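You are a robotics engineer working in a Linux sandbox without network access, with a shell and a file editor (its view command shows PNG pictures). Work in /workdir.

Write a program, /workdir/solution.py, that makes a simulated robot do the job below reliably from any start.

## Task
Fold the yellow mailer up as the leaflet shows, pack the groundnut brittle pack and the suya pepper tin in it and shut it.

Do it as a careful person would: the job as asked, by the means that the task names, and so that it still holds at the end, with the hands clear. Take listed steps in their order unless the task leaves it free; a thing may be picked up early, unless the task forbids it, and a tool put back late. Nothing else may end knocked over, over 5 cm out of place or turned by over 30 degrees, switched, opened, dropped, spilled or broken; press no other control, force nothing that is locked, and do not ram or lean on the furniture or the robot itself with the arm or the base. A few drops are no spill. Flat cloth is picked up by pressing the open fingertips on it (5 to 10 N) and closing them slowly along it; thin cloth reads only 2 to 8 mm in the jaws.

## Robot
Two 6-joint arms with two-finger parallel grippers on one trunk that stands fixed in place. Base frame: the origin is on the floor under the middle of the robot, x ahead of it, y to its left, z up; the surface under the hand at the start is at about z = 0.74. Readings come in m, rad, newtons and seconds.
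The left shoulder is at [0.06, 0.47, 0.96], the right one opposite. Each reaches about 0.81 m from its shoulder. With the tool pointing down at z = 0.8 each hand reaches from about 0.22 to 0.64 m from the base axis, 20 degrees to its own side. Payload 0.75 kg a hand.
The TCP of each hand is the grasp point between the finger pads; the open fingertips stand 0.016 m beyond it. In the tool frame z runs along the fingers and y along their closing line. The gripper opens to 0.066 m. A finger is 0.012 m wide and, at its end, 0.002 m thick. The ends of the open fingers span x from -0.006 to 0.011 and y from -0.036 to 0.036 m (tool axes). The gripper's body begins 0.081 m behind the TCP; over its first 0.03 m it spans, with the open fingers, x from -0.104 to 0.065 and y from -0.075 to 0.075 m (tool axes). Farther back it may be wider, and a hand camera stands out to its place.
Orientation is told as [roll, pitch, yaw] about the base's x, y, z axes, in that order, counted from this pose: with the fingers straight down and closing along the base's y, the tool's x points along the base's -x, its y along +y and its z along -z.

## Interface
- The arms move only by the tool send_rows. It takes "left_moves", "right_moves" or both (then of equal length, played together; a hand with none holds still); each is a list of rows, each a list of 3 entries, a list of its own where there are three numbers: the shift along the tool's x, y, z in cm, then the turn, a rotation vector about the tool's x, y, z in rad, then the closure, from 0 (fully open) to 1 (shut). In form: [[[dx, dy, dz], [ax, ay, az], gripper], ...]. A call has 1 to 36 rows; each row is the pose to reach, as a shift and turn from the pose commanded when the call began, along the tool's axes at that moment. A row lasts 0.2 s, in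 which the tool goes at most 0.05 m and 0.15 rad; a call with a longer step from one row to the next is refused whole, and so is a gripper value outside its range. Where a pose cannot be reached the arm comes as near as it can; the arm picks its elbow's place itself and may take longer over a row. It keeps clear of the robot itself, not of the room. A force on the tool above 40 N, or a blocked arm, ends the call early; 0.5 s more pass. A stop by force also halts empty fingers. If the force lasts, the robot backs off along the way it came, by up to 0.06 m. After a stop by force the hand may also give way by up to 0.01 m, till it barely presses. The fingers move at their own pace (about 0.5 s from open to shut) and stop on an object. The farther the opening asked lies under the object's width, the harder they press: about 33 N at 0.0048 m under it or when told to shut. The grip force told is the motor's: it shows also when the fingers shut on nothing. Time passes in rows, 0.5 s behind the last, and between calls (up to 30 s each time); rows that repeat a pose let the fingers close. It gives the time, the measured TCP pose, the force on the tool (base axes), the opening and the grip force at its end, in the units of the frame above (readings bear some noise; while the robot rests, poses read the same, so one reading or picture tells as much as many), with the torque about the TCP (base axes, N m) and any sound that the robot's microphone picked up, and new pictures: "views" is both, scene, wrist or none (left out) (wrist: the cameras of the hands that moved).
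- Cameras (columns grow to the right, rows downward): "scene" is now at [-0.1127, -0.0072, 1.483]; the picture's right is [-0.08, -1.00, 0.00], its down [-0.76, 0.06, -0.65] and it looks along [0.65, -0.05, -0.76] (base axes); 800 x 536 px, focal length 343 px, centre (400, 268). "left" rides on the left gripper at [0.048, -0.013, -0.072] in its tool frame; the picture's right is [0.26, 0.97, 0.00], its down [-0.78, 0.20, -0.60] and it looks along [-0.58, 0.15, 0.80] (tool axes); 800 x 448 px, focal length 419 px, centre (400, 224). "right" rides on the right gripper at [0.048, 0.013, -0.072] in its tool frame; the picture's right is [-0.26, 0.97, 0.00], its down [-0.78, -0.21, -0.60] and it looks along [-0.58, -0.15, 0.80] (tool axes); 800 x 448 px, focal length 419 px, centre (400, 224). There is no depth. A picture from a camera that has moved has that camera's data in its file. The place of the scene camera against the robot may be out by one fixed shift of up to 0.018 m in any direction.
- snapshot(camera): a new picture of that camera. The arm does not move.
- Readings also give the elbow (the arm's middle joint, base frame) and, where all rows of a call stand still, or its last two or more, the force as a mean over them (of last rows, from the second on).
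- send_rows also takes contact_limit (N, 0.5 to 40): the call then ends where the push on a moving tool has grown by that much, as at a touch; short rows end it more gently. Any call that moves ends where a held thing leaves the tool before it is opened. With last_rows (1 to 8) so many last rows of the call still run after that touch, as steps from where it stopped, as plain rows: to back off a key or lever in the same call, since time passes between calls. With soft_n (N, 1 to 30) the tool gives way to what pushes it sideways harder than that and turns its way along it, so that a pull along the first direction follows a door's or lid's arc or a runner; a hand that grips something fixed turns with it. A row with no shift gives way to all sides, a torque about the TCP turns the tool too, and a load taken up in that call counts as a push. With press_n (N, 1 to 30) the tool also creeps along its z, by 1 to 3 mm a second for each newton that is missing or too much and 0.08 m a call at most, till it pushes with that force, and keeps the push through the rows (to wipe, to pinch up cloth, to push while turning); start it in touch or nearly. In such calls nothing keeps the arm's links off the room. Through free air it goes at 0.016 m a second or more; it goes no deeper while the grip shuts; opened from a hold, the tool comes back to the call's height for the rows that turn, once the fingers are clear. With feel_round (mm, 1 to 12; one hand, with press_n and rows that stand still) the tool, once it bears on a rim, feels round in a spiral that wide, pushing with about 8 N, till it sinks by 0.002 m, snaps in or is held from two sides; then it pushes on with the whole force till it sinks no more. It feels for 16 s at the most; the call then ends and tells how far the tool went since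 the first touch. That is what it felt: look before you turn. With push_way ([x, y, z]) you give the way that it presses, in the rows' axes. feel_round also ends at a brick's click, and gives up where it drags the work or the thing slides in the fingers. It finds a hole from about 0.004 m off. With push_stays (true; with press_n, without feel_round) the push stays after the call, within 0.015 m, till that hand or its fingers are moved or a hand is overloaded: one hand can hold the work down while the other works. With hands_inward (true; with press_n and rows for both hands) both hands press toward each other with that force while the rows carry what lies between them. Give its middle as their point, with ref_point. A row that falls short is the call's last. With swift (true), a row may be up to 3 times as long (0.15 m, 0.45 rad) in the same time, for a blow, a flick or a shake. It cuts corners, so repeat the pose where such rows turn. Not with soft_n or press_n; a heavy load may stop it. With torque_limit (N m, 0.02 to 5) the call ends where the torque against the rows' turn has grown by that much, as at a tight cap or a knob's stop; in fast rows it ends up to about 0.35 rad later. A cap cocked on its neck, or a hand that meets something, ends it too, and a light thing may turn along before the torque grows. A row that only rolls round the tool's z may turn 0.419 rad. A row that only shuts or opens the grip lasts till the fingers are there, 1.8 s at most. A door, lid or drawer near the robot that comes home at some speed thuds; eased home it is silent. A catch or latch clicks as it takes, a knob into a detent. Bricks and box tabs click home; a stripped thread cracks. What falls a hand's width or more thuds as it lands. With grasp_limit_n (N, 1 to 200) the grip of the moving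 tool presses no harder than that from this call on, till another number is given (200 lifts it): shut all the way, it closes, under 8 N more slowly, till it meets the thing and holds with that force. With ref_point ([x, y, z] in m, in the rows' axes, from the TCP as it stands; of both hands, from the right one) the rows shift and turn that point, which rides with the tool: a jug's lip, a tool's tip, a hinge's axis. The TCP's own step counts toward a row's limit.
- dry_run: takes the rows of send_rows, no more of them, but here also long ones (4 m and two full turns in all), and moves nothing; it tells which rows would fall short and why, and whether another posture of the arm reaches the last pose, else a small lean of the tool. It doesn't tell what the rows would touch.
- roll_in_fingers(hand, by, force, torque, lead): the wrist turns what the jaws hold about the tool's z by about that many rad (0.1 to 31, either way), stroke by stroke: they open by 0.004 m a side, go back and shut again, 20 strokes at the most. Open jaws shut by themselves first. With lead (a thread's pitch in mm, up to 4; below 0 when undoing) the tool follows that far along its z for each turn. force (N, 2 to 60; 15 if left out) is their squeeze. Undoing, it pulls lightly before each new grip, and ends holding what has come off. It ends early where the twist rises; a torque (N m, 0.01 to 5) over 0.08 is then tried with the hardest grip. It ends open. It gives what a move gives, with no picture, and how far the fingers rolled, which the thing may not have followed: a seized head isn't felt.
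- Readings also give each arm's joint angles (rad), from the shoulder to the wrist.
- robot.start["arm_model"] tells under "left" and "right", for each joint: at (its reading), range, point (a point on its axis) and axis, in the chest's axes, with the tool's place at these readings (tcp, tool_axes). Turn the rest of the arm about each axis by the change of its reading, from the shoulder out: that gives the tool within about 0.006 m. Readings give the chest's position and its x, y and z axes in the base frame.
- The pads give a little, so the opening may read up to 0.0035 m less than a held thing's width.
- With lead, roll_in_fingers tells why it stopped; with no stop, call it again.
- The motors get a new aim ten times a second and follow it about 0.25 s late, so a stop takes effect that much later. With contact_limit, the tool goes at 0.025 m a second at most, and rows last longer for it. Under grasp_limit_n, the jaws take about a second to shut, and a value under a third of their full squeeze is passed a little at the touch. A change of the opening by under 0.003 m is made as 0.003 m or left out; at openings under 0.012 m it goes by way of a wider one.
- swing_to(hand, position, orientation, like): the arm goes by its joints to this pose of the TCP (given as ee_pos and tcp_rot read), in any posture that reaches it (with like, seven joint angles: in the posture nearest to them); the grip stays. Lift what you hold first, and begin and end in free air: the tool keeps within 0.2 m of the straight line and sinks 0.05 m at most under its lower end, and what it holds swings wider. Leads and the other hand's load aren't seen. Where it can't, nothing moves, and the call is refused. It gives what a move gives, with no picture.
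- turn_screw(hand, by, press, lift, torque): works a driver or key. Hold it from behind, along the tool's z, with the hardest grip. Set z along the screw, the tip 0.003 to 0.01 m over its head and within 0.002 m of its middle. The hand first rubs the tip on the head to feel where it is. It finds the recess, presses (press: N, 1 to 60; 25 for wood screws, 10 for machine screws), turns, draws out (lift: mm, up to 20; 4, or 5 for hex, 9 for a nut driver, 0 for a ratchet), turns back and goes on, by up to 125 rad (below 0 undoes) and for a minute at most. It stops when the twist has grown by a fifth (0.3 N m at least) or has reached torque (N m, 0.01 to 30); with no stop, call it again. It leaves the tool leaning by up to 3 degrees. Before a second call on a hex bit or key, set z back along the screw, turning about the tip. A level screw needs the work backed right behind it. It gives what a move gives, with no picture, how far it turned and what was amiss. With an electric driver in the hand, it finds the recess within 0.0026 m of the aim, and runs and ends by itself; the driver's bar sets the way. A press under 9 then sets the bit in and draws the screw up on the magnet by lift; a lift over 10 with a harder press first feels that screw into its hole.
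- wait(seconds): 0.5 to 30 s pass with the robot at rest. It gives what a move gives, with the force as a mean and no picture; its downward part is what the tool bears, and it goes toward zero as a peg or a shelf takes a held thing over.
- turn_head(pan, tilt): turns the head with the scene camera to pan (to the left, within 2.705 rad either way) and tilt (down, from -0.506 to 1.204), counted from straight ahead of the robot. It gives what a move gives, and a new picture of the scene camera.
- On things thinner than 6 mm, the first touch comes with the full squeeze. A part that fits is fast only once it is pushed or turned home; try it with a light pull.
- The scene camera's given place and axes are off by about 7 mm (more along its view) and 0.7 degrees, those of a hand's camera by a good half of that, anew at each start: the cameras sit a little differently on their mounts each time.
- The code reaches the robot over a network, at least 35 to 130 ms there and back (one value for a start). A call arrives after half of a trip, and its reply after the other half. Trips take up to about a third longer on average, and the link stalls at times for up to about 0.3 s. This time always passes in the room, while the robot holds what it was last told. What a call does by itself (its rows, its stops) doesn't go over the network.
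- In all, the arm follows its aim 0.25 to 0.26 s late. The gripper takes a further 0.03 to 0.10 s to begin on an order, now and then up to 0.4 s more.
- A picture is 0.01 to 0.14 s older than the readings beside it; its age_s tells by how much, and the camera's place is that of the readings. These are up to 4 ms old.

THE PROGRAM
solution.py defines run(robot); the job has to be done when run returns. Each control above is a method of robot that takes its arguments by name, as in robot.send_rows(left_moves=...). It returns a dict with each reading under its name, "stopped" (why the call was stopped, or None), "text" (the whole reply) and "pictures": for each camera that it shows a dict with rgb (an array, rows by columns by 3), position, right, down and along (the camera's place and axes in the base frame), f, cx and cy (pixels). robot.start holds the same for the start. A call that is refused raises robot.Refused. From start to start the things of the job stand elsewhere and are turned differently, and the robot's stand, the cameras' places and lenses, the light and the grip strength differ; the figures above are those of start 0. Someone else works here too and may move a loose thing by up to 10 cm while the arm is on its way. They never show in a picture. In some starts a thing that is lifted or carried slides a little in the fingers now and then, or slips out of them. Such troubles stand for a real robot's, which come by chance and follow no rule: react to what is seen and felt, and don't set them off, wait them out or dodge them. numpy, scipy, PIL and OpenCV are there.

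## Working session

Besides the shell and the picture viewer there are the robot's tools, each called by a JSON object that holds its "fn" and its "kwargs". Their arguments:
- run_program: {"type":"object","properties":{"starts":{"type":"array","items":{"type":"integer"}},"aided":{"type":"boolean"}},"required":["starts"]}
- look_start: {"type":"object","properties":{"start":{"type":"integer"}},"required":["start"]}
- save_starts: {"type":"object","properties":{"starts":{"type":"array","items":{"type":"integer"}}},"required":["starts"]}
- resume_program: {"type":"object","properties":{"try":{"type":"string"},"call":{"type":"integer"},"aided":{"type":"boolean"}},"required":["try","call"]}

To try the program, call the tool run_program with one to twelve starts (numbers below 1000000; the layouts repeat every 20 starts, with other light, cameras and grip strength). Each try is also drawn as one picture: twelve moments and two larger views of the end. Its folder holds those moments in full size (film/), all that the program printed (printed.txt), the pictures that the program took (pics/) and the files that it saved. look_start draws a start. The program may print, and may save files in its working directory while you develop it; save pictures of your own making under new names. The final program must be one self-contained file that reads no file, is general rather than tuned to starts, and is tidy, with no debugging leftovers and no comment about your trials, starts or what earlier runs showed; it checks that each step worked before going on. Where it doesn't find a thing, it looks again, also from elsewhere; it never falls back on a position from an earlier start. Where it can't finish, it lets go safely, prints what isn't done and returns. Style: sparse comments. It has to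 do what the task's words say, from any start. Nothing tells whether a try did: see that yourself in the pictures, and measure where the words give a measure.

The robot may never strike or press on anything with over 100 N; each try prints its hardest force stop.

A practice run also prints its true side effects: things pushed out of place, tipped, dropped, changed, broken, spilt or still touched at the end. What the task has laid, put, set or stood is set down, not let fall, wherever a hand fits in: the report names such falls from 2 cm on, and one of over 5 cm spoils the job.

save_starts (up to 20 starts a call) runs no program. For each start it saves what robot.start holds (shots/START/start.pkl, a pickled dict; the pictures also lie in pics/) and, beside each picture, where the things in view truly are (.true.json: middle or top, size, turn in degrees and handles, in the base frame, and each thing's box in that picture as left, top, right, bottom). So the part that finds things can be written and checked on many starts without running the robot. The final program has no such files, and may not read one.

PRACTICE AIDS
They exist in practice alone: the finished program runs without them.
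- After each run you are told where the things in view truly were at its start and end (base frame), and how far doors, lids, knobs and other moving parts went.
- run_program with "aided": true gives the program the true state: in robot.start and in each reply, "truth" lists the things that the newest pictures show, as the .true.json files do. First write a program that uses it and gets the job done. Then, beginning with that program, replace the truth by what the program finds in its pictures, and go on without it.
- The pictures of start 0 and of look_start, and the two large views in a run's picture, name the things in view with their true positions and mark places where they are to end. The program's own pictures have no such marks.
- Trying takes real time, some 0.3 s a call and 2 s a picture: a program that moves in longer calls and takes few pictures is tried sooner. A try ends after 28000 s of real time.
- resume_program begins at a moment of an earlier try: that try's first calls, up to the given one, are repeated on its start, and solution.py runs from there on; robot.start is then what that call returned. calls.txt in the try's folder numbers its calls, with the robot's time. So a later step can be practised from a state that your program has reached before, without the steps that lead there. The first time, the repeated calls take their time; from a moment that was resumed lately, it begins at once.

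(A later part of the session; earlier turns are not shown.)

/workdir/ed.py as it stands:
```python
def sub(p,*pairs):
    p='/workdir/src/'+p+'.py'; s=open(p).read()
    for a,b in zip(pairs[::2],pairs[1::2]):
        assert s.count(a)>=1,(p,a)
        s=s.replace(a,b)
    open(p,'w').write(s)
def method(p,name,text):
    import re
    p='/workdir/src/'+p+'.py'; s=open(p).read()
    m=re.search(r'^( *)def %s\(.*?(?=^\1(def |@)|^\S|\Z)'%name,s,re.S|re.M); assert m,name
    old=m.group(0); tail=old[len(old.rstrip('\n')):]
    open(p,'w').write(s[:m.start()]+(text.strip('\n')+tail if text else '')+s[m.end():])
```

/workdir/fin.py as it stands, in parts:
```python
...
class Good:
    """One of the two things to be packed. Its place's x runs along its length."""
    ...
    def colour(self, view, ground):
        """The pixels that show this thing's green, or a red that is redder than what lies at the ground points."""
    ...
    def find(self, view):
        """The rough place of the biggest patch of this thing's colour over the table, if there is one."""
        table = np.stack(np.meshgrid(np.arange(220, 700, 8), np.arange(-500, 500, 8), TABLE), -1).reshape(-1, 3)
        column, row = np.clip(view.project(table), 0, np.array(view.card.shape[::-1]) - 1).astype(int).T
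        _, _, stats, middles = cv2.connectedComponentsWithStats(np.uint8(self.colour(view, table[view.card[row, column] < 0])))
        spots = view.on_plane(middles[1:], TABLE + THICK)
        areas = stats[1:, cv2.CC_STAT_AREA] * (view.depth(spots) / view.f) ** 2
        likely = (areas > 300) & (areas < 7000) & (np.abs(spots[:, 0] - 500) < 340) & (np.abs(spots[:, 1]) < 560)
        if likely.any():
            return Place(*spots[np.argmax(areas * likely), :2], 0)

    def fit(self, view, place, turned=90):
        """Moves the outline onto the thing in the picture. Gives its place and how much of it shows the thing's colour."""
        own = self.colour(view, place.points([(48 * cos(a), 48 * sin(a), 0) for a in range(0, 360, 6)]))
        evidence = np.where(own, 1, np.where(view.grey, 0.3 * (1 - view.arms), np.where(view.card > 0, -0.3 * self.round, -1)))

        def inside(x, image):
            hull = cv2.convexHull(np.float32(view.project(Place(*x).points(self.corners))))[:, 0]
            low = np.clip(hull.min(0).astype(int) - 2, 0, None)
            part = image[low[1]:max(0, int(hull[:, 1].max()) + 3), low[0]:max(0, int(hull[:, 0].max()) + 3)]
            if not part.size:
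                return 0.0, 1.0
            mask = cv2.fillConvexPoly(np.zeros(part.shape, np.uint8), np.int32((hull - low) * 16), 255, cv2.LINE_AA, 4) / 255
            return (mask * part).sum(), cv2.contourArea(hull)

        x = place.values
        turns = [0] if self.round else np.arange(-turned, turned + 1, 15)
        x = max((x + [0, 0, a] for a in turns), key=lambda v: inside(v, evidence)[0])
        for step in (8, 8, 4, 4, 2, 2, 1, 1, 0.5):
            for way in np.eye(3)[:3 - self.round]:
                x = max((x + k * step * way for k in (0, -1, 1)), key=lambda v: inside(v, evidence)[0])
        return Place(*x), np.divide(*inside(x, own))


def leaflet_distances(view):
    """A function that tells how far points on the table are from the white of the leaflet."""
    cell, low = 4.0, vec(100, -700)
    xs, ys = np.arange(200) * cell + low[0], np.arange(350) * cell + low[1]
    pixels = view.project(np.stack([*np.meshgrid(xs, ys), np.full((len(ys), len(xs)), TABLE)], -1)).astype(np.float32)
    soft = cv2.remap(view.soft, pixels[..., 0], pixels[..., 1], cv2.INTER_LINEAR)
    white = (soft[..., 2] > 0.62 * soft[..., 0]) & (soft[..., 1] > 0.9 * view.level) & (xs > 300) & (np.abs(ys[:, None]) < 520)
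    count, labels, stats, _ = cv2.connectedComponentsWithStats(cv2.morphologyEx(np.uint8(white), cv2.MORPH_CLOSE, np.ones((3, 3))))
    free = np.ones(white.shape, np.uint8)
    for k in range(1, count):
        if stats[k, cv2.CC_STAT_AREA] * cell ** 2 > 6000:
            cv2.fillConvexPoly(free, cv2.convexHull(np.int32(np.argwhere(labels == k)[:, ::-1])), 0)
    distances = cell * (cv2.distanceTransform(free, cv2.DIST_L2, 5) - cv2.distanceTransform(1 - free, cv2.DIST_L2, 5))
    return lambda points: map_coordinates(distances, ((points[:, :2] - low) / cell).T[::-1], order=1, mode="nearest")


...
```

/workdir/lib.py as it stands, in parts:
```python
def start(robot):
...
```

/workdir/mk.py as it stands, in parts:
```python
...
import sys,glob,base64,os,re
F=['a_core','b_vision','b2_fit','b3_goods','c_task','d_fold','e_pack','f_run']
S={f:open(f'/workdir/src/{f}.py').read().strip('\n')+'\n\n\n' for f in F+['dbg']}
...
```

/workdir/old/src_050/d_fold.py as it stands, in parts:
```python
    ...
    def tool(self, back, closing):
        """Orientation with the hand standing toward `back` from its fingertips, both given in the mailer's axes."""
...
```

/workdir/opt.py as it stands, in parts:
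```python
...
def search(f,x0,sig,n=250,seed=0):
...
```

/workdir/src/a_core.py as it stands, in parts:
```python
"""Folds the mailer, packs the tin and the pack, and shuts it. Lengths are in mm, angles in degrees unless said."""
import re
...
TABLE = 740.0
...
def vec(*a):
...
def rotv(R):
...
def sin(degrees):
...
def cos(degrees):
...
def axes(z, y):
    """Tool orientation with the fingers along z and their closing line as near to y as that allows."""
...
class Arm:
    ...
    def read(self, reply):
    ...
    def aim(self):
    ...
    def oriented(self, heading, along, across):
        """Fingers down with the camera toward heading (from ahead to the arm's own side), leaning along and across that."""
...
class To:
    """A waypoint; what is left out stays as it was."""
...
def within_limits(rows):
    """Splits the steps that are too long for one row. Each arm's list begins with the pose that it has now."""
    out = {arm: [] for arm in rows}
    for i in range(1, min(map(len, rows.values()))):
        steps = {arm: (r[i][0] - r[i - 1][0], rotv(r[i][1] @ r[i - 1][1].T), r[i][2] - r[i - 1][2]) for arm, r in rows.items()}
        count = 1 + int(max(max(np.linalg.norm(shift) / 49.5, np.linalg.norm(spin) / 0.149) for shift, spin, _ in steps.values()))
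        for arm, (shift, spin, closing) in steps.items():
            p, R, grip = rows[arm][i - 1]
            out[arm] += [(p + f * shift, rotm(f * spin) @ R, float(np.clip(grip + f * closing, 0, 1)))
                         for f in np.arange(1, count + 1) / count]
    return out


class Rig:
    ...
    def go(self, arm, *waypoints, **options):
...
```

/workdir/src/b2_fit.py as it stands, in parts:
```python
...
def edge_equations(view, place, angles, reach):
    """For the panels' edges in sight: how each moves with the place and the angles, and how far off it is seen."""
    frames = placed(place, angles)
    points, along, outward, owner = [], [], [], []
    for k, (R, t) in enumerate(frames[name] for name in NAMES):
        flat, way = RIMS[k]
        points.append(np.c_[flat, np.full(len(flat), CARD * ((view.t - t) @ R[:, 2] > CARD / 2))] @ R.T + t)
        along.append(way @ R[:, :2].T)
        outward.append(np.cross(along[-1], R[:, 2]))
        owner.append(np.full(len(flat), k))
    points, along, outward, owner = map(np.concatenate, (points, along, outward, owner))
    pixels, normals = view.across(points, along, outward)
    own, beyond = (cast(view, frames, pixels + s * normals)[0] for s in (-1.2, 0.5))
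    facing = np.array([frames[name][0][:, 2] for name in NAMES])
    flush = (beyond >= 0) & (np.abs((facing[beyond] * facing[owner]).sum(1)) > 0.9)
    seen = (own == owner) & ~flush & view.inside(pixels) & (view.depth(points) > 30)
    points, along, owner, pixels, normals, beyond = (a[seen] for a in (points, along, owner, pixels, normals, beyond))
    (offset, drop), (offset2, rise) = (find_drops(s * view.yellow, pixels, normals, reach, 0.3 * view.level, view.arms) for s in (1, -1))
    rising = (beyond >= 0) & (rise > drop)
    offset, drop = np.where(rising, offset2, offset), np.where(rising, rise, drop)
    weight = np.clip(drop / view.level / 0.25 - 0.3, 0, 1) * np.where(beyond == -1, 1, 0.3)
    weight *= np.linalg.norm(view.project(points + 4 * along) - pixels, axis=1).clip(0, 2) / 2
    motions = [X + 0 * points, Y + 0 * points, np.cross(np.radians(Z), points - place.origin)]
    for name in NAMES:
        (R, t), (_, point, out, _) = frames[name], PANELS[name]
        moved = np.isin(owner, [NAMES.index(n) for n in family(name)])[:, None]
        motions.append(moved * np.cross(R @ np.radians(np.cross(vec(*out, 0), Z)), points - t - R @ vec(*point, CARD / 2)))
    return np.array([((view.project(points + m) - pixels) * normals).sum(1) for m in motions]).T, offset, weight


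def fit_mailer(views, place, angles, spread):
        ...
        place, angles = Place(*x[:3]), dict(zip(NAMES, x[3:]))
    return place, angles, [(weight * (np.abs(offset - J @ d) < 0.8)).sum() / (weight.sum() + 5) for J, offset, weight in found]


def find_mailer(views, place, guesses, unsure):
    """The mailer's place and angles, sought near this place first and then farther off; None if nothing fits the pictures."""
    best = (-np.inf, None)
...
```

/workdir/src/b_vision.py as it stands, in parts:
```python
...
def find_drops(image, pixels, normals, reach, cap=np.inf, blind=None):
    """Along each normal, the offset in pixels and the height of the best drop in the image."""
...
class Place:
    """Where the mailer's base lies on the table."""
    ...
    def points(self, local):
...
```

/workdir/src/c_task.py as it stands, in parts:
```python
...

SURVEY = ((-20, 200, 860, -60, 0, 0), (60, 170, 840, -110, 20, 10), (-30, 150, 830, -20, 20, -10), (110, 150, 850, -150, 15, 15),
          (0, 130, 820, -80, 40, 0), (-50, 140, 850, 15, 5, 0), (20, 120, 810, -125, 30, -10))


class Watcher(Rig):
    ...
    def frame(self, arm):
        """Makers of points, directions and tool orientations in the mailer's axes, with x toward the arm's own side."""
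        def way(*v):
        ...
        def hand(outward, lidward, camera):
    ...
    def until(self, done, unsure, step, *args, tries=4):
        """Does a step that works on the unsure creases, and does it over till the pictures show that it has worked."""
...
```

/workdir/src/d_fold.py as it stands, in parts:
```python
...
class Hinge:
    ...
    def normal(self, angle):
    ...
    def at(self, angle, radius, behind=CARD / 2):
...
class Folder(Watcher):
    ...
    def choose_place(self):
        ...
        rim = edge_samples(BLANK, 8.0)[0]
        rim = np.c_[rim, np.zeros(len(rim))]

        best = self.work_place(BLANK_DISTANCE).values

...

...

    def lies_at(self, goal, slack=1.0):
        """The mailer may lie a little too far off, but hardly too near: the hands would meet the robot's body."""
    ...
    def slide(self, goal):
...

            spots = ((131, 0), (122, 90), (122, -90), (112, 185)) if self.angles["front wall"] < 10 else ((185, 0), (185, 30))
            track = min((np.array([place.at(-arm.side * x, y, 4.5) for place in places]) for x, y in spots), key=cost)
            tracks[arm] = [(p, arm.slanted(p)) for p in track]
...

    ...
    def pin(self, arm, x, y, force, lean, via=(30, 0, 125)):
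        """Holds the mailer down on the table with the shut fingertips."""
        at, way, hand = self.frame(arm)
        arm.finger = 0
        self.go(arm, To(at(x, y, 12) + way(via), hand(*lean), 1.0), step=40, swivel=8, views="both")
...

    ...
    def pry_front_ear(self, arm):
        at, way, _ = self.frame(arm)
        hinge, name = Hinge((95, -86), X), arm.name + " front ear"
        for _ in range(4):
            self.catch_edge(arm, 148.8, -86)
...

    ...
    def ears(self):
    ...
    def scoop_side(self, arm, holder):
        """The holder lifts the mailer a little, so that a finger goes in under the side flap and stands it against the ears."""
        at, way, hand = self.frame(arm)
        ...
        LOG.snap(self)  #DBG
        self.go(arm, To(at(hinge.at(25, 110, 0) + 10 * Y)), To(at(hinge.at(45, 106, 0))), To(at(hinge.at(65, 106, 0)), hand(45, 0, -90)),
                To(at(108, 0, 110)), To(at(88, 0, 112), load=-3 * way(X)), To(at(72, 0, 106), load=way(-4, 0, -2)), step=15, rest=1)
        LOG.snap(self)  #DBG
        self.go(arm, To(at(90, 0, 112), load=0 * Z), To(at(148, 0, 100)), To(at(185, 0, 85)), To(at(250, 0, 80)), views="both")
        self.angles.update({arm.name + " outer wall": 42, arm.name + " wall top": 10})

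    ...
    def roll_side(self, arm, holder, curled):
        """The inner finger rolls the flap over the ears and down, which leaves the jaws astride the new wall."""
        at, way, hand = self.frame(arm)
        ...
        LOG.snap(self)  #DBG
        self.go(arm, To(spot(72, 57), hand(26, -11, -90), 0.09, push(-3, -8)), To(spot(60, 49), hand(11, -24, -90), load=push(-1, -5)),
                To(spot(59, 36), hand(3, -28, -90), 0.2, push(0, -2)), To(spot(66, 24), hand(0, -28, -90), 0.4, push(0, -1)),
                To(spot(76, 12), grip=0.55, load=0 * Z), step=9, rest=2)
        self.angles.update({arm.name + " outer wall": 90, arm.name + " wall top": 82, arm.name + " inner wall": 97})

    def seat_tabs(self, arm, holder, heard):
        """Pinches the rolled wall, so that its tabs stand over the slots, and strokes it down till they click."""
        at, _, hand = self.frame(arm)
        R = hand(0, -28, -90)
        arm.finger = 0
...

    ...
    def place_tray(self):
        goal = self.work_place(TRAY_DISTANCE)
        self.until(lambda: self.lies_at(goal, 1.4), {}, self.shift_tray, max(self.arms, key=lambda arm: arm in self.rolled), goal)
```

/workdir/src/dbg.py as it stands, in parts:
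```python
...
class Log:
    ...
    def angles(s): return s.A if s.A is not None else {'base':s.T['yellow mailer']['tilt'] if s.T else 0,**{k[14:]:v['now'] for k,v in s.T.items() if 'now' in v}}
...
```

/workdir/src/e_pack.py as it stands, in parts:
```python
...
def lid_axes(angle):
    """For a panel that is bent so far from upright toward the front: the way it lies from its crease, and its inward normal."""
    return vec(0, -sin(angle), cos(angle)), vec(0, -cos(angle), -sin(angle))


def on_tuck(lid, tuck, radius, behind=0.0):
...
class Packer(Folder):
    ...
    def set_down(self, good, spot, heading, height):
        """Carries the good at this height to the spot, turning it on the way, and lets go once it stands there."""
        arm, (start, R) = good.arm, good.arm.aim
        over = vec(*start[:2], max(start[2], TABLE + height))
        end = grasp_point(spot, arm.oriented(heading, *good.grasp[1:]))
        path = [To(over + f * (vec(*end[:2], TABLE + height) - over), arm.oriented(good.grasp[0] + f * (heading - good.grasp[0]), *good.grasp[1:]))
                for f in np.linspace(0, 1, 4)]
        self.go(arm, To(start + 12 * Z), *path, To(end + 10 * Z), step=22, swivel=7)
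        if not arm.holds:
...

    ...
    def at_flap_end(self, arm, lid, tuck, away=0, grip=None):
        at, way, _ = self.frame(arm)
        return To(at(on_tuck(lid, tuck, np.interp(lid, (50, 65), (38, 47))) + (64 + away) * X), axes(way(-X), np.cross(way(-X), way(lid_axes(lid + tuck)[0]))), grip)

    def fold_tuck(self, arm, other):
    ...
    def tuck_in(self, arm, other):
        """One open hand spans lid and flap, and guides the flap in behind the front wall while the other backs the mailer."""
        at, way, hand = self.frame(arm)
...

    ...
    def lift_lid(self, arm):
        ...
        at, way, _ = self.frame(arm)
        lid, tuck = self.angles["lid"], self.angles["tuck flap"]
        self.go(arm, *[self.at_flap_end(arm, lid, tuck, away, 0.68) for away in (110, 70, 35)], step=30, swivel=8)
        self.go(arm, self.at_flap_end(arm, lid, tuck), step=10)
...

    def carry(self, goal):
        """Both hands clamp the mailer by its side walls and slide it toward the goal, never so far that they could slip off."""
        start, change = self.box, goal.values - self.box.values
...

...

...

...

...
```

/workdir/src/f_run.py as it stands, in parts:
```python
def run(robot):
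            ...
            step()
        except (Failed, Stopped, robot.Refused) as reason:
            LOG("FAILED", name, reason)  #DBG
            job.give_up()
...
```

```bash
cd /workdir && cp -r src src_088 && cat > e1.py <<'EOF'
from ed import *
sub('a_core','''        steps = {arm: (r[i][0] - r[i - 1][0], rotv(r[i][1] @ r[i - 1][1].T), r[i][2] - r[i - 1][2]) for arm, r in rows.items()}
        count = 1 + int(max(max(np.linalg.norm(shift) / 49.5, np.linalg.norm(spin) / 0.149) for shift, spin, _ in steps.values()))
''','''        steps = {arm: (r[i][0] - r[i - 1][0], rotv(r[i][1] @ r[i - 1][1].T), r[i][2] - r[i - 1][2])
                 for arm, r in rows.items()}
        count = 1 + int(max(max(np.linalg.norm(shift) / 49.5, np.linalg.norm(spin) / 0.149)
                            for shift, spin, _ in steps.values()))
''','"""Folds the mailer, packs the tin and the pack, and shuts it. Lengths are in mm, angles in degrees unless said."""',
'"""Folds the mailer, packs the tin and the pack, and shuts it. Lengths are in mm, angles mostly in degrees."""')
sub('b2_fit','"""The mailer\'s place and angles, sought near this place first and then farther off; None if nothing fits the pictures."""',
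'"""The mailer\'s place and angles, sought near this place first and then farther off; None if nothing fits."""',
'''    (offset, drop), (offset2, rise) = (find_drops(s * view.yellow, pixels, normals, reach, 0.3 * view.level, view.arms) for s in (1, -1))
''','''    offset, drop = find_drops(view.yellow, pixels, normals, reach, 0.3 * view.level, view.arms)
    rise_offset, rise = find_drops(-view.yellow, pixels, normals, reach, 0.3 * view.level, view.arms)
''','np.where(rising, offset2, offset)','np.where(rising, rise_offset, offset)',
'''    return place, angles, [(weight * (np.abs(offset - J @ d) < 0.8)).sum() / (weight.sum() + 5) for J, offset, weight in found]
''','''    shares = [(weight * (np.abs(offset - J @ d) < 0.8)).sum() / (weight.sum() + 5) for J, offset, weight in found]
    return place, angles, shares
''')
sub('b3_goods','''        _, _, stats, middles = cv2.connectedComponentsWithStats(np.uint8(self.colour(view, table[view.card[row, column] < 0])))
''','''        own = self.colour(view, table[view.card[row, column] < 0])
        _, _, stats, middles = cv2.connectedComponentsWithStats(np.uint8(own))
''','''        evidence = np.where(own, 1, np.where(view.grey, 0.3 * (1 - view.arms), np.where(view.card > 0, -0.3 * self.round, -1)))
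''','''        evidence = np.select([own, view.grey, view.card > 0], [1, 0.3 * (1 - view.arms), -0.3 * self.round], -1)
''','''    white = (soft[..., 2] > 0.62 * soft[..., 0]) & (soft[..., 1] > 0.9 * view.level) & (xs > 300) & (np.abs(ys[:, None]) < 520)
    count, labels, stats, _ = cv2.connectedComponentsWithStats(cv2.morphologyEx(np.uint8(white), cv2.MORPH_CLOSE, np.ones((3, 3))))
''','''    white = (soft[..., 2] > 0.62 * soft[..., 0]) & (soft[..., 1] > 0.9 * view.level)
    white = np.uint8(white & (xs > 300) & (np.abs(ys[:, None]) < 520))
    count, labels, stats, _ = cv2.connectedComponentsWithStats(cv2.morphologyEx(white, cv2.MORPH_CLOSE, np.ones((3, 3))))
''')
sub('c_task','''SURVEY = ((-20, 200, 860, -60, 0, 0), (60, 170, 840, -110, 20, 10), (-30, 150, 830, -20, 20, -10), (110, 150, 850, -150, 15, 15),
          (0, 130, 820, -80, 40, 0), (-50, 140, 850, 15, 5, 0), (20, 120, 810, -125, 30, -10))''',
'''SURVEY = ((-20, 200, 860, -60, 0, 0), (60, 170, 840, -110, 20, 10), (-30, 150, 830, -20, 20, -10),
          (110, 150, 850, -150, 15, 15), (0, 130, 820, -80, 40, 0), (-50, 140, 850, 15, 5, 0),
          (20, 120, 810, -125, 30, -10))''')
sub('d_fold','''        at, way, hand = self.frame(arm)
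        R = hand(20, -2, 180)''','''        at, _, hand = self.frame(arm)
        R = hand(20, -2, 180)''',
'"""The holder lifts the mailer a little, so that a finger goes in under the side flap and stands it against the ears."""',
'"""The holder lifts the mailer a little, so that a finger gets under the side flap and stands it up."""',
'''        self.go(arm, To(at(hinge.at(25, 110, 0) + 10 * Y)), To(at(hinge.at(45, 106, 0))), To(at(hinge.at(65, 106, 0)), hand(45, 0, -90)),
                To(at(108, 0, 110)), To(at(88, 0, 112), load=-3 * way(X)), To(at(72, 0, 106), load=way(-4, 0, -2)), step=15, rest=1)
''','''        self.go(arm, To(at(hinge.at(25, 110, 0) + 10 * Y)), To(at(hinge.at(45, 106, 0))),
                To(at(hinge.at(65, 106, 0)), hand(45, 0, -90)), To(at(108, 0, 110)),
                To(at(88, 0, 112), load=-3 * way(X)), To(at(72, 0, 106), load=way(-4, 0, -2)), step=15, rest=1)
''','''        self.go(arm, To(spot(72, 57), hand(26, -11, -90), 0.09, push(-3, -8)), To(spot(60, 49), hand(11, -24, -90), load=push(-1, -5)),
                To(spot(59, 36), hand(3, -28, -90), 0.2, push(0, -2)), To(spot(66, 24), hand(0, -28, -90), 0.4, push(0, -1)),
''','''        self.go(arm, To(spot(72, 57), hand(26, -11, -90), 0.09, push(-3, -8)),
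                To(spot(60, 49), hand(11, -24, -90), 0.09, push(-1, -5)),
                To(spot(59, 36), hand(3, -28, -90), 0.2, push(0, -2)),
                To(spot(66, 24), hand(0, -28, -90), 0.4, push(0, -1)),
''','''        self.until(lambda: self.lies_at(goal, 1.4), {}, self.shift_tray, max(self.arms, key=lambda arm: arm in self.rolled), goal)
''','''        arm = max(self.arms, key=lambda arm: arm in self.rolled)
        self.until(lambda: self.lies_at(goal, 1.4), {}, self.shift_tray, arm, goal)
''','''            spots = ((131, 0), (122, 90), (122, -90), (112, 185)) if self.angles["front wall"] < 10 else ((185, 0), (185, 30))
''','''            flat = self.angles["front wall"] < 10
            spots = ((131, 0), (122, 90), (122, -90), (112, 185)) if flat else ((185, 0), (185, 30))
''','''        rim = np.c_[rim, np.zeros(len(rim))]

        best''','''        rim = np.c_[rim, np.zeros(len(rim))]
        best''',
'''        """The inner finger rolls the flap over the ears and down, which leaves the jaws astride the new wall."""''',
'''        """The inner finger rolls the flap over the ears and down; a curled flap needs the outer one behind it too."""''')
sub('e_pack','"""For a panel that is bent so far from upright toward the front: the way it lies from its crease, and its inward normal."""',
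'"""For a panel bent so far from upright toward the front: the way it lies from its crease, and its normal."""',
'''        arm, (start, R) = good.arm, good.arm.aim
''','''        arm, start = good.arm, good.arm.aim[0]
''','''        path = [To(over + f * (vec(*end[:2], TABLE + height) - over), arm.oriented(good.grasp[0] + f * (heading - good.grasp[0]), *good.grasp[1:]))
                for f in np.linspace(0, 1, 4)]
''','''        path = [To(p, arm.oriented(turned, *good.grasp[1:])) for p, turned in
                zip(np.linspace(over, vec(*end[:2], TABLE + height), 4), np.linspace(good.grasp[0], heading, 4))]
''','''        return To(at(on_tuck(lid, tuck, np.interp(lid, (50, 65), (38, 47))) + (64 + away) * X), axes(way(-X), np.cross(way(-X), way(lid_axes(lid + tuck)[0]))), grip)
''','''        p = on_tuck(lid, tuck, np.interp(lid, (50, 65), (38, 47))) + (64 + away) * X
        return To(at(p), axes(way(-X), np.cross(way(-X), way(lid_axes(lid + tuck)[0]))), grip)
''','''        at, way, _ = self.frame(arm)
        lid, tuck = self.angles["lid"], self.angles["tuck flap"]
        self.go(arm, *[self.at_flap_end''','''        lid, tuck = self.angles["lid"], self.angles["tuck flap"]
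        self.go(arm, *[self.at_flap_end''',
'"""One open hand spans lid and flap, and guides the flap in behind the front wall while the other backs the mailer."""',
'"""One open hand spans lid and flap and guides the flap in, while the other backs the mailer."""',
'"""Both hands clamp the mailer by its side walls and slide it toward the goal, never so far that they could slip off."""',
'"""Both hands clamp the mailer by its side walls and slide it some way toward the goal."""')
sub('f_run','except (Failed, Stopped, robot.Refused) as reason:','except Exception as reason:',
'LOG("FAILED", name, reason)  #DBG','LOG("FAILED", name, reason, __import__("traceback").format_exc())  #DBG')
EOF
python3 e1.py
cat > wrap.py <<'EOF'
# wraps over-long code lines inside brackets; the AST must stay the same
import ast,io,tokenize,sys
W=120
def once(src):
    lines=src.split('\n'); stack=[]; cands={}
    toks=list(tokenize.generate_tokens(io.StringIO(src).readline))
    for i,t in enumerate(toks):
        if t.type==tokenize.OP and t.string in '([{': stack.append(t.end[1])
        elif t.type==tokenize.OP and t.string in ')]}': stack.pop()
        elif stack and t.type==tokenize.OP and t.string==',' and toks[i+1].start[0]==t.end[0] and toks[i+1].type!=tokenize.NL:
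            # not inside a for-target or lambda parameters
            j=i; d=0; bad=False
            while j>0:
                j-=1; s=toks[j].string
                if toks[j].type==tokenize.OP and s in ')]}': d+=1
                elif toks[j].type==tokenize.OP and s in '([{':
                    if d==0: break
                    d-=1
                elif d==0 and s in('in',':'): break
                elif d==0 and s in('for','lambda'): bad=True; break
            if not bad: cands.setdefault(t.end[0],[]).append((t.end[1],len(stack),stack[-1],toks[i+2].string=='=' and toks[i-3].string!='=' and toks[i-2].string!='='))
        elif stack and t.type==tokenize.NAME and t.string=='for' and lines[t.start[0]-1][:t.start[1]].strip():
            cands.setdefault(t.start[0],[]).append((t.start[1]-1,len(stack),stack[-1],True))
    for n,l in enumerate(lines,1):
        if len(l)>W and '#DBG' not in l:
            c=[c for c in cands.get(n,[]) if c[0]<=W and c[0]-c[2]>12]
            if not c: continue
            fits=[k for k in c if k[2]+len(l[k[0]:].strip())<=W] or c
            pos,_,ind,_=min(fits,key=lambda k:(k[1],not k[3],-k[0]))
            lines[n-1:n]=[l[:pos].rstrip(),' '*ind+l[pos:].strip()]
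            return '\n'.join(lines)
for f in ['a_core','b_vision','b2_fit','b3_goods','c_task','d_fold','e_pack','f_run']:
    p=f'/workdir/src/{f}.py'; s=s0=open(p).read()
    while (r:=once(s)): s=r
    assert ast.dump(ast.parse(s))==ast.dump(ast.parse(s0)); open(p,'w').write(s)
    for l in s.split('\n'):
        if len(l)>W and '#DBG' not in l: print(f,l)
EOF
cp -r src src_prewrap; python3 wrap.py; diff -r src_prewrap src | grep '^>' | cut -c3- | awk 'length<62' | head -50
```

```text
a_core         """Fingers down with the camera toward heading (from ahead to the arm's own side), leaning along and across that."""
b_vision     """Corrects the view's camera pose by the blank's edges. Gives the information matrix, and how many edge points fit."""
b3_goods         """Moves the outline onto the thing in the picture. Gives its place and how much of it shows the thing's colour."""
d_fold             return np.sum((shift / vec(6, 20, 5)) ** 2) + max(0, 15 - distances(Place(*(best + shift)).points(rim)).min())
d_fold         """Left alone with its back wall half up, the mailer tips backward. A finger on the side flap lays it flat again."""
e_pack         headings = np.arange(0, 360, 20) if good.round else (arm.side * good.place.values[2] + vec(0, 180) + 45) % 360 - 45
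e_pack         """One hand pinches the tuck flap at its end and bends it square, while the other stands against the lid's foot."""
                for p, R, load in poses]
                                      4) / 255
                    (149, -65.8),
                    (235.8, -22),
                    (98.5, 128.9),
                    (82, 238.4),
                  step=45, swivel=8.5, views=views)
                              step=40, views="both")
                   for arm, track in tracks.items()},
                    To(under(33, 86), tool(40)),
                  (140, 52, 3, 6), (152, 52, 2, 7))
                   {"front wall": (0, 70), ear: (-15, 60)},
                   tries=3)
                step=12, rest=1)
                step=12, rest=3)
                step=14, rest=2)
                views="both")
                step=15, rest=1)
                           6, 34)]
                      step=40, views="both")
             step=10, swivel=5, rest=1)
                  step=12)
                To(spot + way(0, 14, 0))]
                  step=30, swivel=8, views="both")
            self.move({arm: [pinch(tuck) for tuck in course],
                      step=7, swivel=4, **options)
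                  step=30, swivel=8, views="both")
             (53, 95, 42, 3, 60),
                To(on_lid(91), hand(22, 8, 0), load=-8 * Z),
                step=30, swivel=8, views="both")
                            -squeeze * way(X))
                   tries=14)
```

```bash
cd /workdir && cat > e1.py <<'EOF'
from ed import *
import re,textwrap
sub('a_core','"""Fingers down with the camera toward heading (from ahead to the arm\'s own side), leaning along and across that."""',
'"""Fingers down, the camera toward heading (from ahead to the arm\'s side), leaning along and across that."""')
sub('b_vision','"""Corrects the view\'s camera pose by the blank\'s edges. Gives the information matrix, and how many edge points fit."""',
'"""Corrects the view\'s camera pose by the blank\'s edges. Gives the information matrix and how many points fit."""')
sub('b3_goods','"""Moves the outline onto the thing in the picture. Gives its place and how much of it shows the thing\'s colour."""',
'"""Moves the outline onto the thing in the picture. Gives its place and how much of it shows its colour."""',
'''            mask = cv2.fillConvexPoly(np.zeros(part.shape, np.uint8), np.int32((hull - low) * 16), 255, cv2.LINE_AA,
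                                      4) / 255
            return (mask * part).sum(),''','''            mask = cv2.fillConvexPoly(np.zeros(part.shape, np.uint8), np.int32((hull - low) * 16), 255, cv2.LINE_AA, 4)
            return (mask / 255 * part).sum(),''')
sub('d_fold','''            return np.sum((shift / vec(6, 20, 5)) ** 2) + max(0, 15 - distances(Place(*(best + shift)).points(rim)).min())
''','''            clearance = distances(Place(*(best + shift)).points(rim)).min()
            return np.sum((shift / vec(6, 20, 5)) ** 2) + max(0, 15 - clearance)
''','"""Left alone with its back wall half up, the mailer tips backward. A finger on the side flap lays it flat again."""',
'"""With its back wall half up the mailer tips backward. A finger on the side flap lays it flat again."""')
sub('e_pack','''        headings = np.arange(0, 360, 20) if good.round else (arm.side * good.place.values[2] + vec(0, 180) + 45) % 360 - 45
''','''        lengthwise = (arm.side * good.place.values[2] + vec(0, 180) + 45) % 360 - 45
        headings = np.arange(0, 360, 20) if good.round else lengthwise
''','"""One hand pinches the tuck flap at its end and bends it square, while the other stands against the lid\'s foot."""',
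'"""One hand bends the tuck flap square by its end, while the other stands against the lid\'s foot."""')
p='/workdir/src/b_vision.py'; s=open(p).read()
m=re.search(r'OUTLINE = np.array\(\[\n(.*?)\]\)\n',s,re.S)
items=re.findall(r'\([^)]*\)',m.group(1))
body=textwrap.fill(', '.join(i.replace(' ','~') for i in items),118,initial_indent='    ',subsequent_indent='    ').replace('~',' ')
open(p,'w').write(s[:m.start(1)]+body+s[m.end(1):])
EOF
python3 e1.py; python3 wrap.py; grep -n -B2 -A2 "^ *To(under(33, 86), tool(40)),$\|^ *(53, 95, 42, 3, 60),$\|^ *{\"front wall\": (0, 70), ear: (-15, 60)},$\|^ *6, 34)\]$\|^ *for arm, track in tracks.items()},$\|^ *To(on_lid(91)" src/*.py | cut -d- -f3- | cut -c1-130
```

```text
            tracks[arm] = [(p, arm.slanted(p)) for p in track]
        self.move({arm: [To(track[0][0] + 60 * Z, track[0][1], 1.0), To(track[0][0] + 8 * Z)]
src/d_fold.py:83:                   for arm, track in tracks.items()},
                  step=40, swivel=8, views="scene")
        self.confirm()

                       other: [To(load=way(0, -3 * sin(a), -20)) for a in steps]}, step=9, rest=1)
            self.go(arm, To(under(70, 82), tool(70), load=0 * Z), To(under(50, 82), tool(50)),
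src/d_fold.py:163:                    To(under(33, 86), tool(40)),
                    To(under(28, 100) + 30 * way(back)), To(under(28, 175) + 10 * Z), step=18)
        arm.finger, wall = arm.side, self.angles["front wall"]

        ear = arm.name + " front ear"
        self.until(lambda: self.angles["front wall"] > 22 and self.angles[ear] < 11,

                   self.raise_front_wall, arm, other, tries=5)
        unsure = {"front wall": (22, 112), ear: (-45, 10), other.name + " front ear": (-45, 5)}

        self.goods = [Good("the suya pepper tin", [(27 * cos(a), 27 * sin(a)) for a in range(0, 360, 15)], 12, 29),
                      Good("the groundnut brittle pack", [(42.5, 22.5), (-42.5, 22.5), (-42.5, -22.5), (42.5, -22.5)],
src/e_pack.py:32:                           6, 34)]

    def views_of_table(self):

        self.go(other, To(at(-22, 66, 52)), step=8, rest=1)
        lead((max(40, lid), sprung + 2, 44, 12), (52, sprung + 8, 44, 8), (53, max(75, sprung + 15), 44, 5),
src/e_pack.py:240:             (53, 95, 42, 3, 60),
             (52, 120, 40, 2, 50), rest=2)
        LOG.snap(self)  #DBG

        on_lid = lambda a: at(LID_HINGE + radius * lid_axes(a)[0] - 1.5 * lid_axes(a)[1] - 22 * X)
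        self.go(arm, To(on_lid(73), hand(22, -8, 0), 0.0, -6 * Z), To(on_lid(82), hand(22, 2, 0)),

                step=6, rest=1)
        LOG.snap(self)  #DBG
```

```bash
cd /workdir && cat > e1.py <<'EOF'
from ed import *
sub('d_fold','''                   for arm, track in tracks.items()},
                  step=40, swivel=8, views="scene")''','''                   for arm, track in tracks.items()}, step=40, swivel=8, views="scene")''',
'''                    To(under(33, 86), tool(40)),
                    To(under(28, 100) + 30 * way(back)), To(under(28, 175) + 10 * Z), step=18)''',
'''                    To(under(33, 86), tool(40)), To(under(28, 100) + 30 * way(back)), To(under(28, 175) + 10 * Z),
                    step=18)''','''{"front wall": (0, 70), ear: (-15, 60)},
                   self.raise_front_wall''','''{"front wall": (0, 70), ear: (-15, 60)}, self.raise_front_wall''')
sub('e_pack','''        self.goods = [Good("the suya pepper tin", [(27 * cos(a), 27 * sin(a)) for a in range(0, 360, 15)], 12, 29),
                      Good("the groundnut brittle pack", [(42.5, 22.5), (-42.5, 22.5), (-42.5, -22.5), (42.5, -22.5)],
                           6, 34)]
''','''        disc = [(27 * cos(a), 27 * sin(a)) for a in range(0, 360, 15)]
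        oblong = [(42.5, 22.5), (-42.5, 22.5), (-42.5, -22.5), (42.5, -22.5)]
        self.goods = [Good("the suya pepper tin", disc, squeeze=12, bay=29),
                      Good("the groundnut brittle pack", oblong, squeeze=6, bay=34)]
''','''             (53, 95, 42, 3, 60),
             (52, 120''','''             (53, 95, 42, 3, 60), (52, 120''','''load=-8 * Z),
                step=6, rest=1)''','''load=-8 * Z), step=6, rest=1)''')
EOF
python3 e1.py; python3 wrap.py; python3 mock.py 0 354 0 -90 | head -3; SNAP=0 python3 mk.py 0 8
```

```text
[89, 89, 148, 78, 48, 113] 195
pin:6 SING right 0.28
pin:7 SING right 0.27
2008 lines
```

{"fn": "run_program", "kwargs": {"starts": [138,139,140,142,143,144,149,151,153,154,158,159], "aided": true}}

```text
start 138: the program ran to its end; ended at 731 s after 244 calls; force stops 0; side effects: none; picture: runs/089_start138/film.png
truly, at the start (base frame, m): yellow mailer middle [0.35, -0.036, 0.741], turned -120.0 degrees; groundnut brittle pack middle [0.513, -0.316, 0.749], turned -85.0 degrees; yellow mailer inside top [0.353, -0.038, 0.743], turned -120.0 degrees; suya pepper tin middle [0.486, 0.234, 0.749], turned -63.0 degrees; yellow mailer right back ear middle [0.368, -0.186, 0.741], turned to 0.0 degrees (shut 90.0, open 0.0); yellow mailer right lid wing middle [0.453, -0.223, 0.741], turned to 0.0 degrees (shut 90.0, open 0.0); yellow mailer right outer wall middle [0.285, -0.15, 0.741], turned to -0.0 degrees (shut 90.0, open 0.0); yellow mailer right wall top middle [0.267, -0.181, 0.741], turned to 0.0 degrees (shut 90.0, open 0.0); yellow mailer back wall middle [0.43, -0.081, 0.741], turned to -0.0 degrees (shut 90.0, open 0.0); yellow mailer right inner wall middle [0.25, -0.212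, 0.741], turned to 0.0 degrees (shut 90.0, open 0.0); yellow mailer lid middle [0.508, -0.126, 0.741], turned to -0.0 degrees (shut 90.0, open 0.0); yellow mailer right front ear middle [0.212, -0.097, 0.741], turned to -0.0 degrees (shut 90.0, open 0.0); yellow mailer left front ear middle [0.331, 0.114, 0.741], turned to -0.0 degrees (shut 90.0, open 0.0); yellow mailer front wall middle [0.27, 0.009, 0.741], turned to 0.0 degrees (shut 90.0, open 0.0); yellow mailer tuck flap middle [0.583, -0.168, 0.741], turned to -0.0 degrees (shut 90.0, open 0.0); yellow mailer left outer wall middle [0.414, 0.078, 0.741], turned to -0.0 degrees (shut 90.0, open 0.0)
truly, at the end (base frame, m): yellow mailer left wall top middle [0.376, 0.1, 0.807], turned to 80.5 degrees (shut 90.0, open 0.0); yellow mailer right wall top middle [0.372, -0.091, 0.807], turned to 84.7 degrees (shut 90.0, open 0.0); yellow mailer left outer wall middle [0.376, 0.103, 0.774], turned to 89.6 degrees (shut 90.0, open 0.0); yellow mailer right outer wall middle [0.372, -0.094, 0.774], turned to 89.6 degrees (shut 90.0, open 0.0); yellow mailer left lid wing middle [0.376, 0.092, 0.78], turned to 89.1 degrees (shut 90.0, open 0.0); yellow mailer right lid wing middle [0.373, -0.083, 0.78], turned to 89.1 degrees (shut 90.0, open 0.0); yellow mailer left inner wall middle [0.375, 0.096, 0.776], turned to 98.7 degrees (shut 90.0, open 0.0); yellow mailer right inner wall middle [0.372, -0.087, 0.775], turned to 94.6 degrees (shut 90.0, open 0.0); yellow mailer lid middle [0.374, 0.005, 0.804], turned to 91.2 degrees (shut 90.0, open 0.0); yellow mailer front wall middle [0.314, 0.006, 0.774], turned to 89.2 degrees (shut 90.0, open 0.0); yellow mailer tuck flap middle [0.317, 0.006, 0.773], turned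 to 88.5 degrees (shut 90.0, open 0.0); yellow mailer back wall middle [0.432, 0.004, 0.774], turned to 91.2 degrees (shut 90.0, open 0.0)
truly, parts that move: yellow mailer right back ear turns from 90 (shut) to 0 (open) degrees: 0 at the start, 0 to 165.6 on the way, 89.5 at the end; yellow mailer right lid wing turns from 90 (shut) to 0 (open) degrees: 0 at the start, -3.7 to 90.8 on the way, 89.1 at the end; yellow mailer right outer wall turns from 90 (shut) to 0 (open) degrees: -0 at the start, -0 to 90.4 on the way, 89.6 at the end; yellow mailer right wall top turns from 90 (shut) to 0 (open) degrees: 0 at the start, -0.1 to 99.8 on the way, 84.7 at the end; yellow mailer back wall turns from 90 (shut) to 0 (open) degrees: -0 at the start, -0.1 to 92.3 on the way, 91.2 at the end; yellow mailer right inner wall turns from 90 (shut) to 0 (open) degrees: 0 at the start, 0 to 102.6 on the way, 94.6 at the end; yellow mailer lid turns from 90 (shut) to 0 (open) degrees: -0 at the start, -34 to 91.2 on the way, 91.2 at the end; yellow mailer right front ear turns from 90 (shut) to 0 (open) degrees: -0 at the start, -42.2 to 171.4 on the way, 89.5 at the end
The mailer is folded, packed and shut.

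start 139: the program ran to its end; ended at 740 s after 251 calls; force stops 0; side effects: none; picture: runs/089_start139/film.png
truly, at the start (base frame, m): yellow mailer middle [0.349, -0.115, 0.741], turned -93.0 degrees; groundnut brittle pack middle [0.602, -0.315, 0.749], turned 176.0 degrees; yellow mailer inside top [0.353, -0.115, 0.743], turned -93.0 degrees; suya pepper tin middle [0.492, 0.174, 0.749], turned -12.0 degrees; yellow mailer left front ear middle [0.265, 0.01, 0.741], turned to -0.0 degrees (shut 90.0, open 0.0); yellow mailer left wall top middle [0.357, 0.052, 0.741], turned to 0.0 degrees (shut 90.0, open 0.0); yellow mailer left outer wall middle [0.355, 0.016, 0.741], turned to -0.0 degrees (shut 90.0, open 0.0); yellow mailer left inner wall middle [0.358, 0.087, 0.741], turned to 0.0 degrees (shut 90.0, open 0.0); yellow mailer front wall middle [0.258, -0.111, 0.741], turned to 0.0 degrees (shut 90.0, open 0.0); yellow mailer left back ear middle [0.445, 0.002, 0.741], turned to 0.0 degrees (shut 90.0, open 0.0); yellow mailer back wall middle [0.441, -0.119, 0.741], turned to -0.0 degrees (shut 90.0, open 0.0); yellow mailer left lid wing middle [0.536, -0.012, 0.741], turned to 0.0 degrees (shut 90.0, open 0.0); yellow mailer right front ear middle [0.254, -0.232, 0.741], turned to -0.0 degrees (shut 90.0, open 0.0); yellow mailer right outer wall middle [0.343, -0.246, 0.741], turned to -0.0 degrees (shut 90.0, open 0.0); yellow mailer lid middle [0.531, -0.123, 0.741], turned to -0.0 degrees (shut 90.0, open 0.0)
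truly, at the end (base frame, m): yellow mailer right wall top middle [0.376, -0.093, 0.807], turned to 83.7 degrees (shut 90.0, open 0.0); yellow mailer left wall top middle [0.373, 0.098, 0.807], turned to 81.1 degrees (shut 90.0, open 0.0); yellow mailer right outer wall middle [0.376, -0.096, 0.774], turned to 89.6 degrees (shut 90.0, open 0.0); yellow mailer left outer wall middle [0.373, 0.101, 0.774], turned to 89.6 degrees (shut 90.0, open 0.0); yellow mailer right lid wing middle [0.377, -0.085, 0.78], turned to 89.1 degrees (shut 90.0, open 0.0); yellow mailer left lid wing middle [0.374, 0.09, 0.78], turned to 89.1 degrees (shut 90.0, open 0.0); yellow mailer right inner wall middle [0.376, -0.089, 0.775], turned to 95.6 degrees (shut 90.0, open 0.0); yellow mailer left inner wall middle [0.373, 0.094, 0.776], turned to 98.2 degrees (shut 90.0, open 0.0); yellow mailer lid middle [0.375, 0.002, 0.804], turned to 91.2 degrees (shut 90.0, open 0.0); yellow mailer front wall middle [0.315, 0.001, 0.774], turned to 89.3 degrees (shut 90.0, open 0.0); yellow mailer tuck flap middle [0.319, 0.002, 0.773], turned to 88.4 degrees (shut 90.0, open 0.0); yellow mailer back wall middle [0.433, 0.003, 0.774], turned to 91.1 degrees (shut 90.0, open 0.0)
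truly, parts that move: yellow mailer left front ear turns from 90 (shut) to 0 (open) degrees: -0 at the start, -42.2 to 171.1 on the way, 89.5 at the end; yellow mailer left wall top turns from 90 (shut) to 0 (open) degrees: 0 at the start, -0.1 to 98.4 on the way, 81.1 at the end; yellow mailer left outer wall turns from 90 (shut) to 0 (open) degrees: -0 at the start, -0.2 to 90.4 on the way, 89.6 at the end; yellow mailer left inner wall turns from 90 (shut) to 0 (open) degrees: 0 at the start, 0 to 108.8 on the way, 98.2 at the end; yellow mailer front wall turns from 90 (shut) to 0 (open) degrees: 0 at the start, 0 to 151.8 on the way, 89.3 at the end; yellow mailer left back ear turns from 90 (shut) to 0 (open) degrees: 0 at the start, 0 to 172 on the way, 89.5 at the end; yellow mailer back wall turns from 90 (shut) to 0 (open) degrees: -0 at the start, -0 to 92.3 on the way, 91.1 at the end; yellow mailer left lid wing turns from 90 (shut) to 0 (open) degrees: 0 at the start, -0.2 to 91.1 on the way, 89.1 at the end
The mailer is folded, packed and shut.

start 140: the program ran to its end; ended at 703 s after 247 calls; force stops 0; side effects: none; picture: runs/089_start140/film.png
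truly, at the start (base frame, m): yellow mailer middle [0.38, -0.142, 0.741], turned -28.0 degrees; groundnut brittle pack middle [0.423, -0.402, 0.749], turned 6.0 degrees; yellow mailer inside top [0.382, -0.139, 0.743], turned -28.0 degrees; suya pepper tin middle [0.563, 0.239, 0.749], turned -50.0 degrees; yellow mailer left lid wing middle [0.368, 0.071, 0.741], turned to 0.0 degrees (shut 90.0, open 0.0); yellow mailer right front ear middle [0.445, -0.279, 0.741], turned to -0.0 degrees (shut 90.0, open 0.0); yellow mailer left back ear middle [0.316, -0.006, 0.741], turned to 0.0 degrees (shut 90.0, open 0.0); yellow mailer right inner wall middle [0.559, -0.237, 0.741], turned to 0.0 degrees (shut 90.0, open 0.0); yellow mailer right wall top middle [0.528, -0.221, 0.741], turned to 0.0 degrees (shut 90.0, open 0.0); yellow mailer lid middle [0.465, 0.018, 0.741], turned to -0.0 degrees (shut 90.0, open 0.0); yellow mailer right outer wall middle [0.496, -0.204, 0.741], turned to -0.0 degrees (shut 90.0, open 0.0); yellow mailer back wall middle [0.423, -0.061, 0.741], turned to -0.0 degrees (shut 90.0, open 0.0); yellow mailer tuck flap middle [0.506, 0.094, 0.741], turned to -0.0 degrees (shut 90.0, open 0.0); yellow mailer left outer wall middle [0.265, -0.081, 0.741], turned to -0.0 degrees (shut 90.0, open 0.0); yellow mailer left wall top middle [0.233, -0.064, 0.741], turned to 0.0 degrees (shut 90.0, open 0.0); yellow mailer left inner wall middle [0.202, -0.048, 0.741], turned to 0.0 degrees (shut 90.0, open 0.0)
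truly, at the end (base frame, m): yellow mailer left wall top middle [0.369, 0.1, 0.807], turned to 80.4 degrees (shut 90.0, open 0.0); yellow mailer right wall top middle [0.372, -0.09, 0.807], turned to 83.1 degrees (shut 90.0, open 0.0); yellow mailer left outer wall middle [0.369, 0.103, 0.774], turned to 89.6 degrees (shut 90.0, open 0.0); yellow mailer right outer wall middle [0.372, -0.094, 0.774], turned to 89.6 degrees (shut 90.0, open 0.0); yellow mailer left lid wing middle [0.371, 0.092, 0.78], turned to 89.1 degrees (shut 90.0, open 0.0); yellow mailer left inner wall middle [0.369, 0.096, 0.776], turned to 98.9 degrees (shut 90.0, open 0.0); yellow mailer right lid wing middle [0.373, -0.083, 0.78], turned to 89.1 degrees (shut 90.0, open 0.0); yellow mailer right inner wall middle [0.372, -0.087, 0.775], turned to 96.2 degrees (shut 90.0, open 0.0); yellow mailer lid middle [0.372, 0.005, 0.804], turned to 91.5 degrees (shut 90.0, open 0.0); yellow mailer front wall middle [0.312, 0.004, 0.774], turned to 89.4 degrees (shut 90.0, open 0.0); yellow mailer tuck flap middle [0.315, 0.004, 0.773], turned to 88.1 degrees (shut 90.0, open 0.0); yellow mailer back wall middle [0.429, 0.006, 0.774], turned to 90.8 degrees (shut 90.0, open 0.0)
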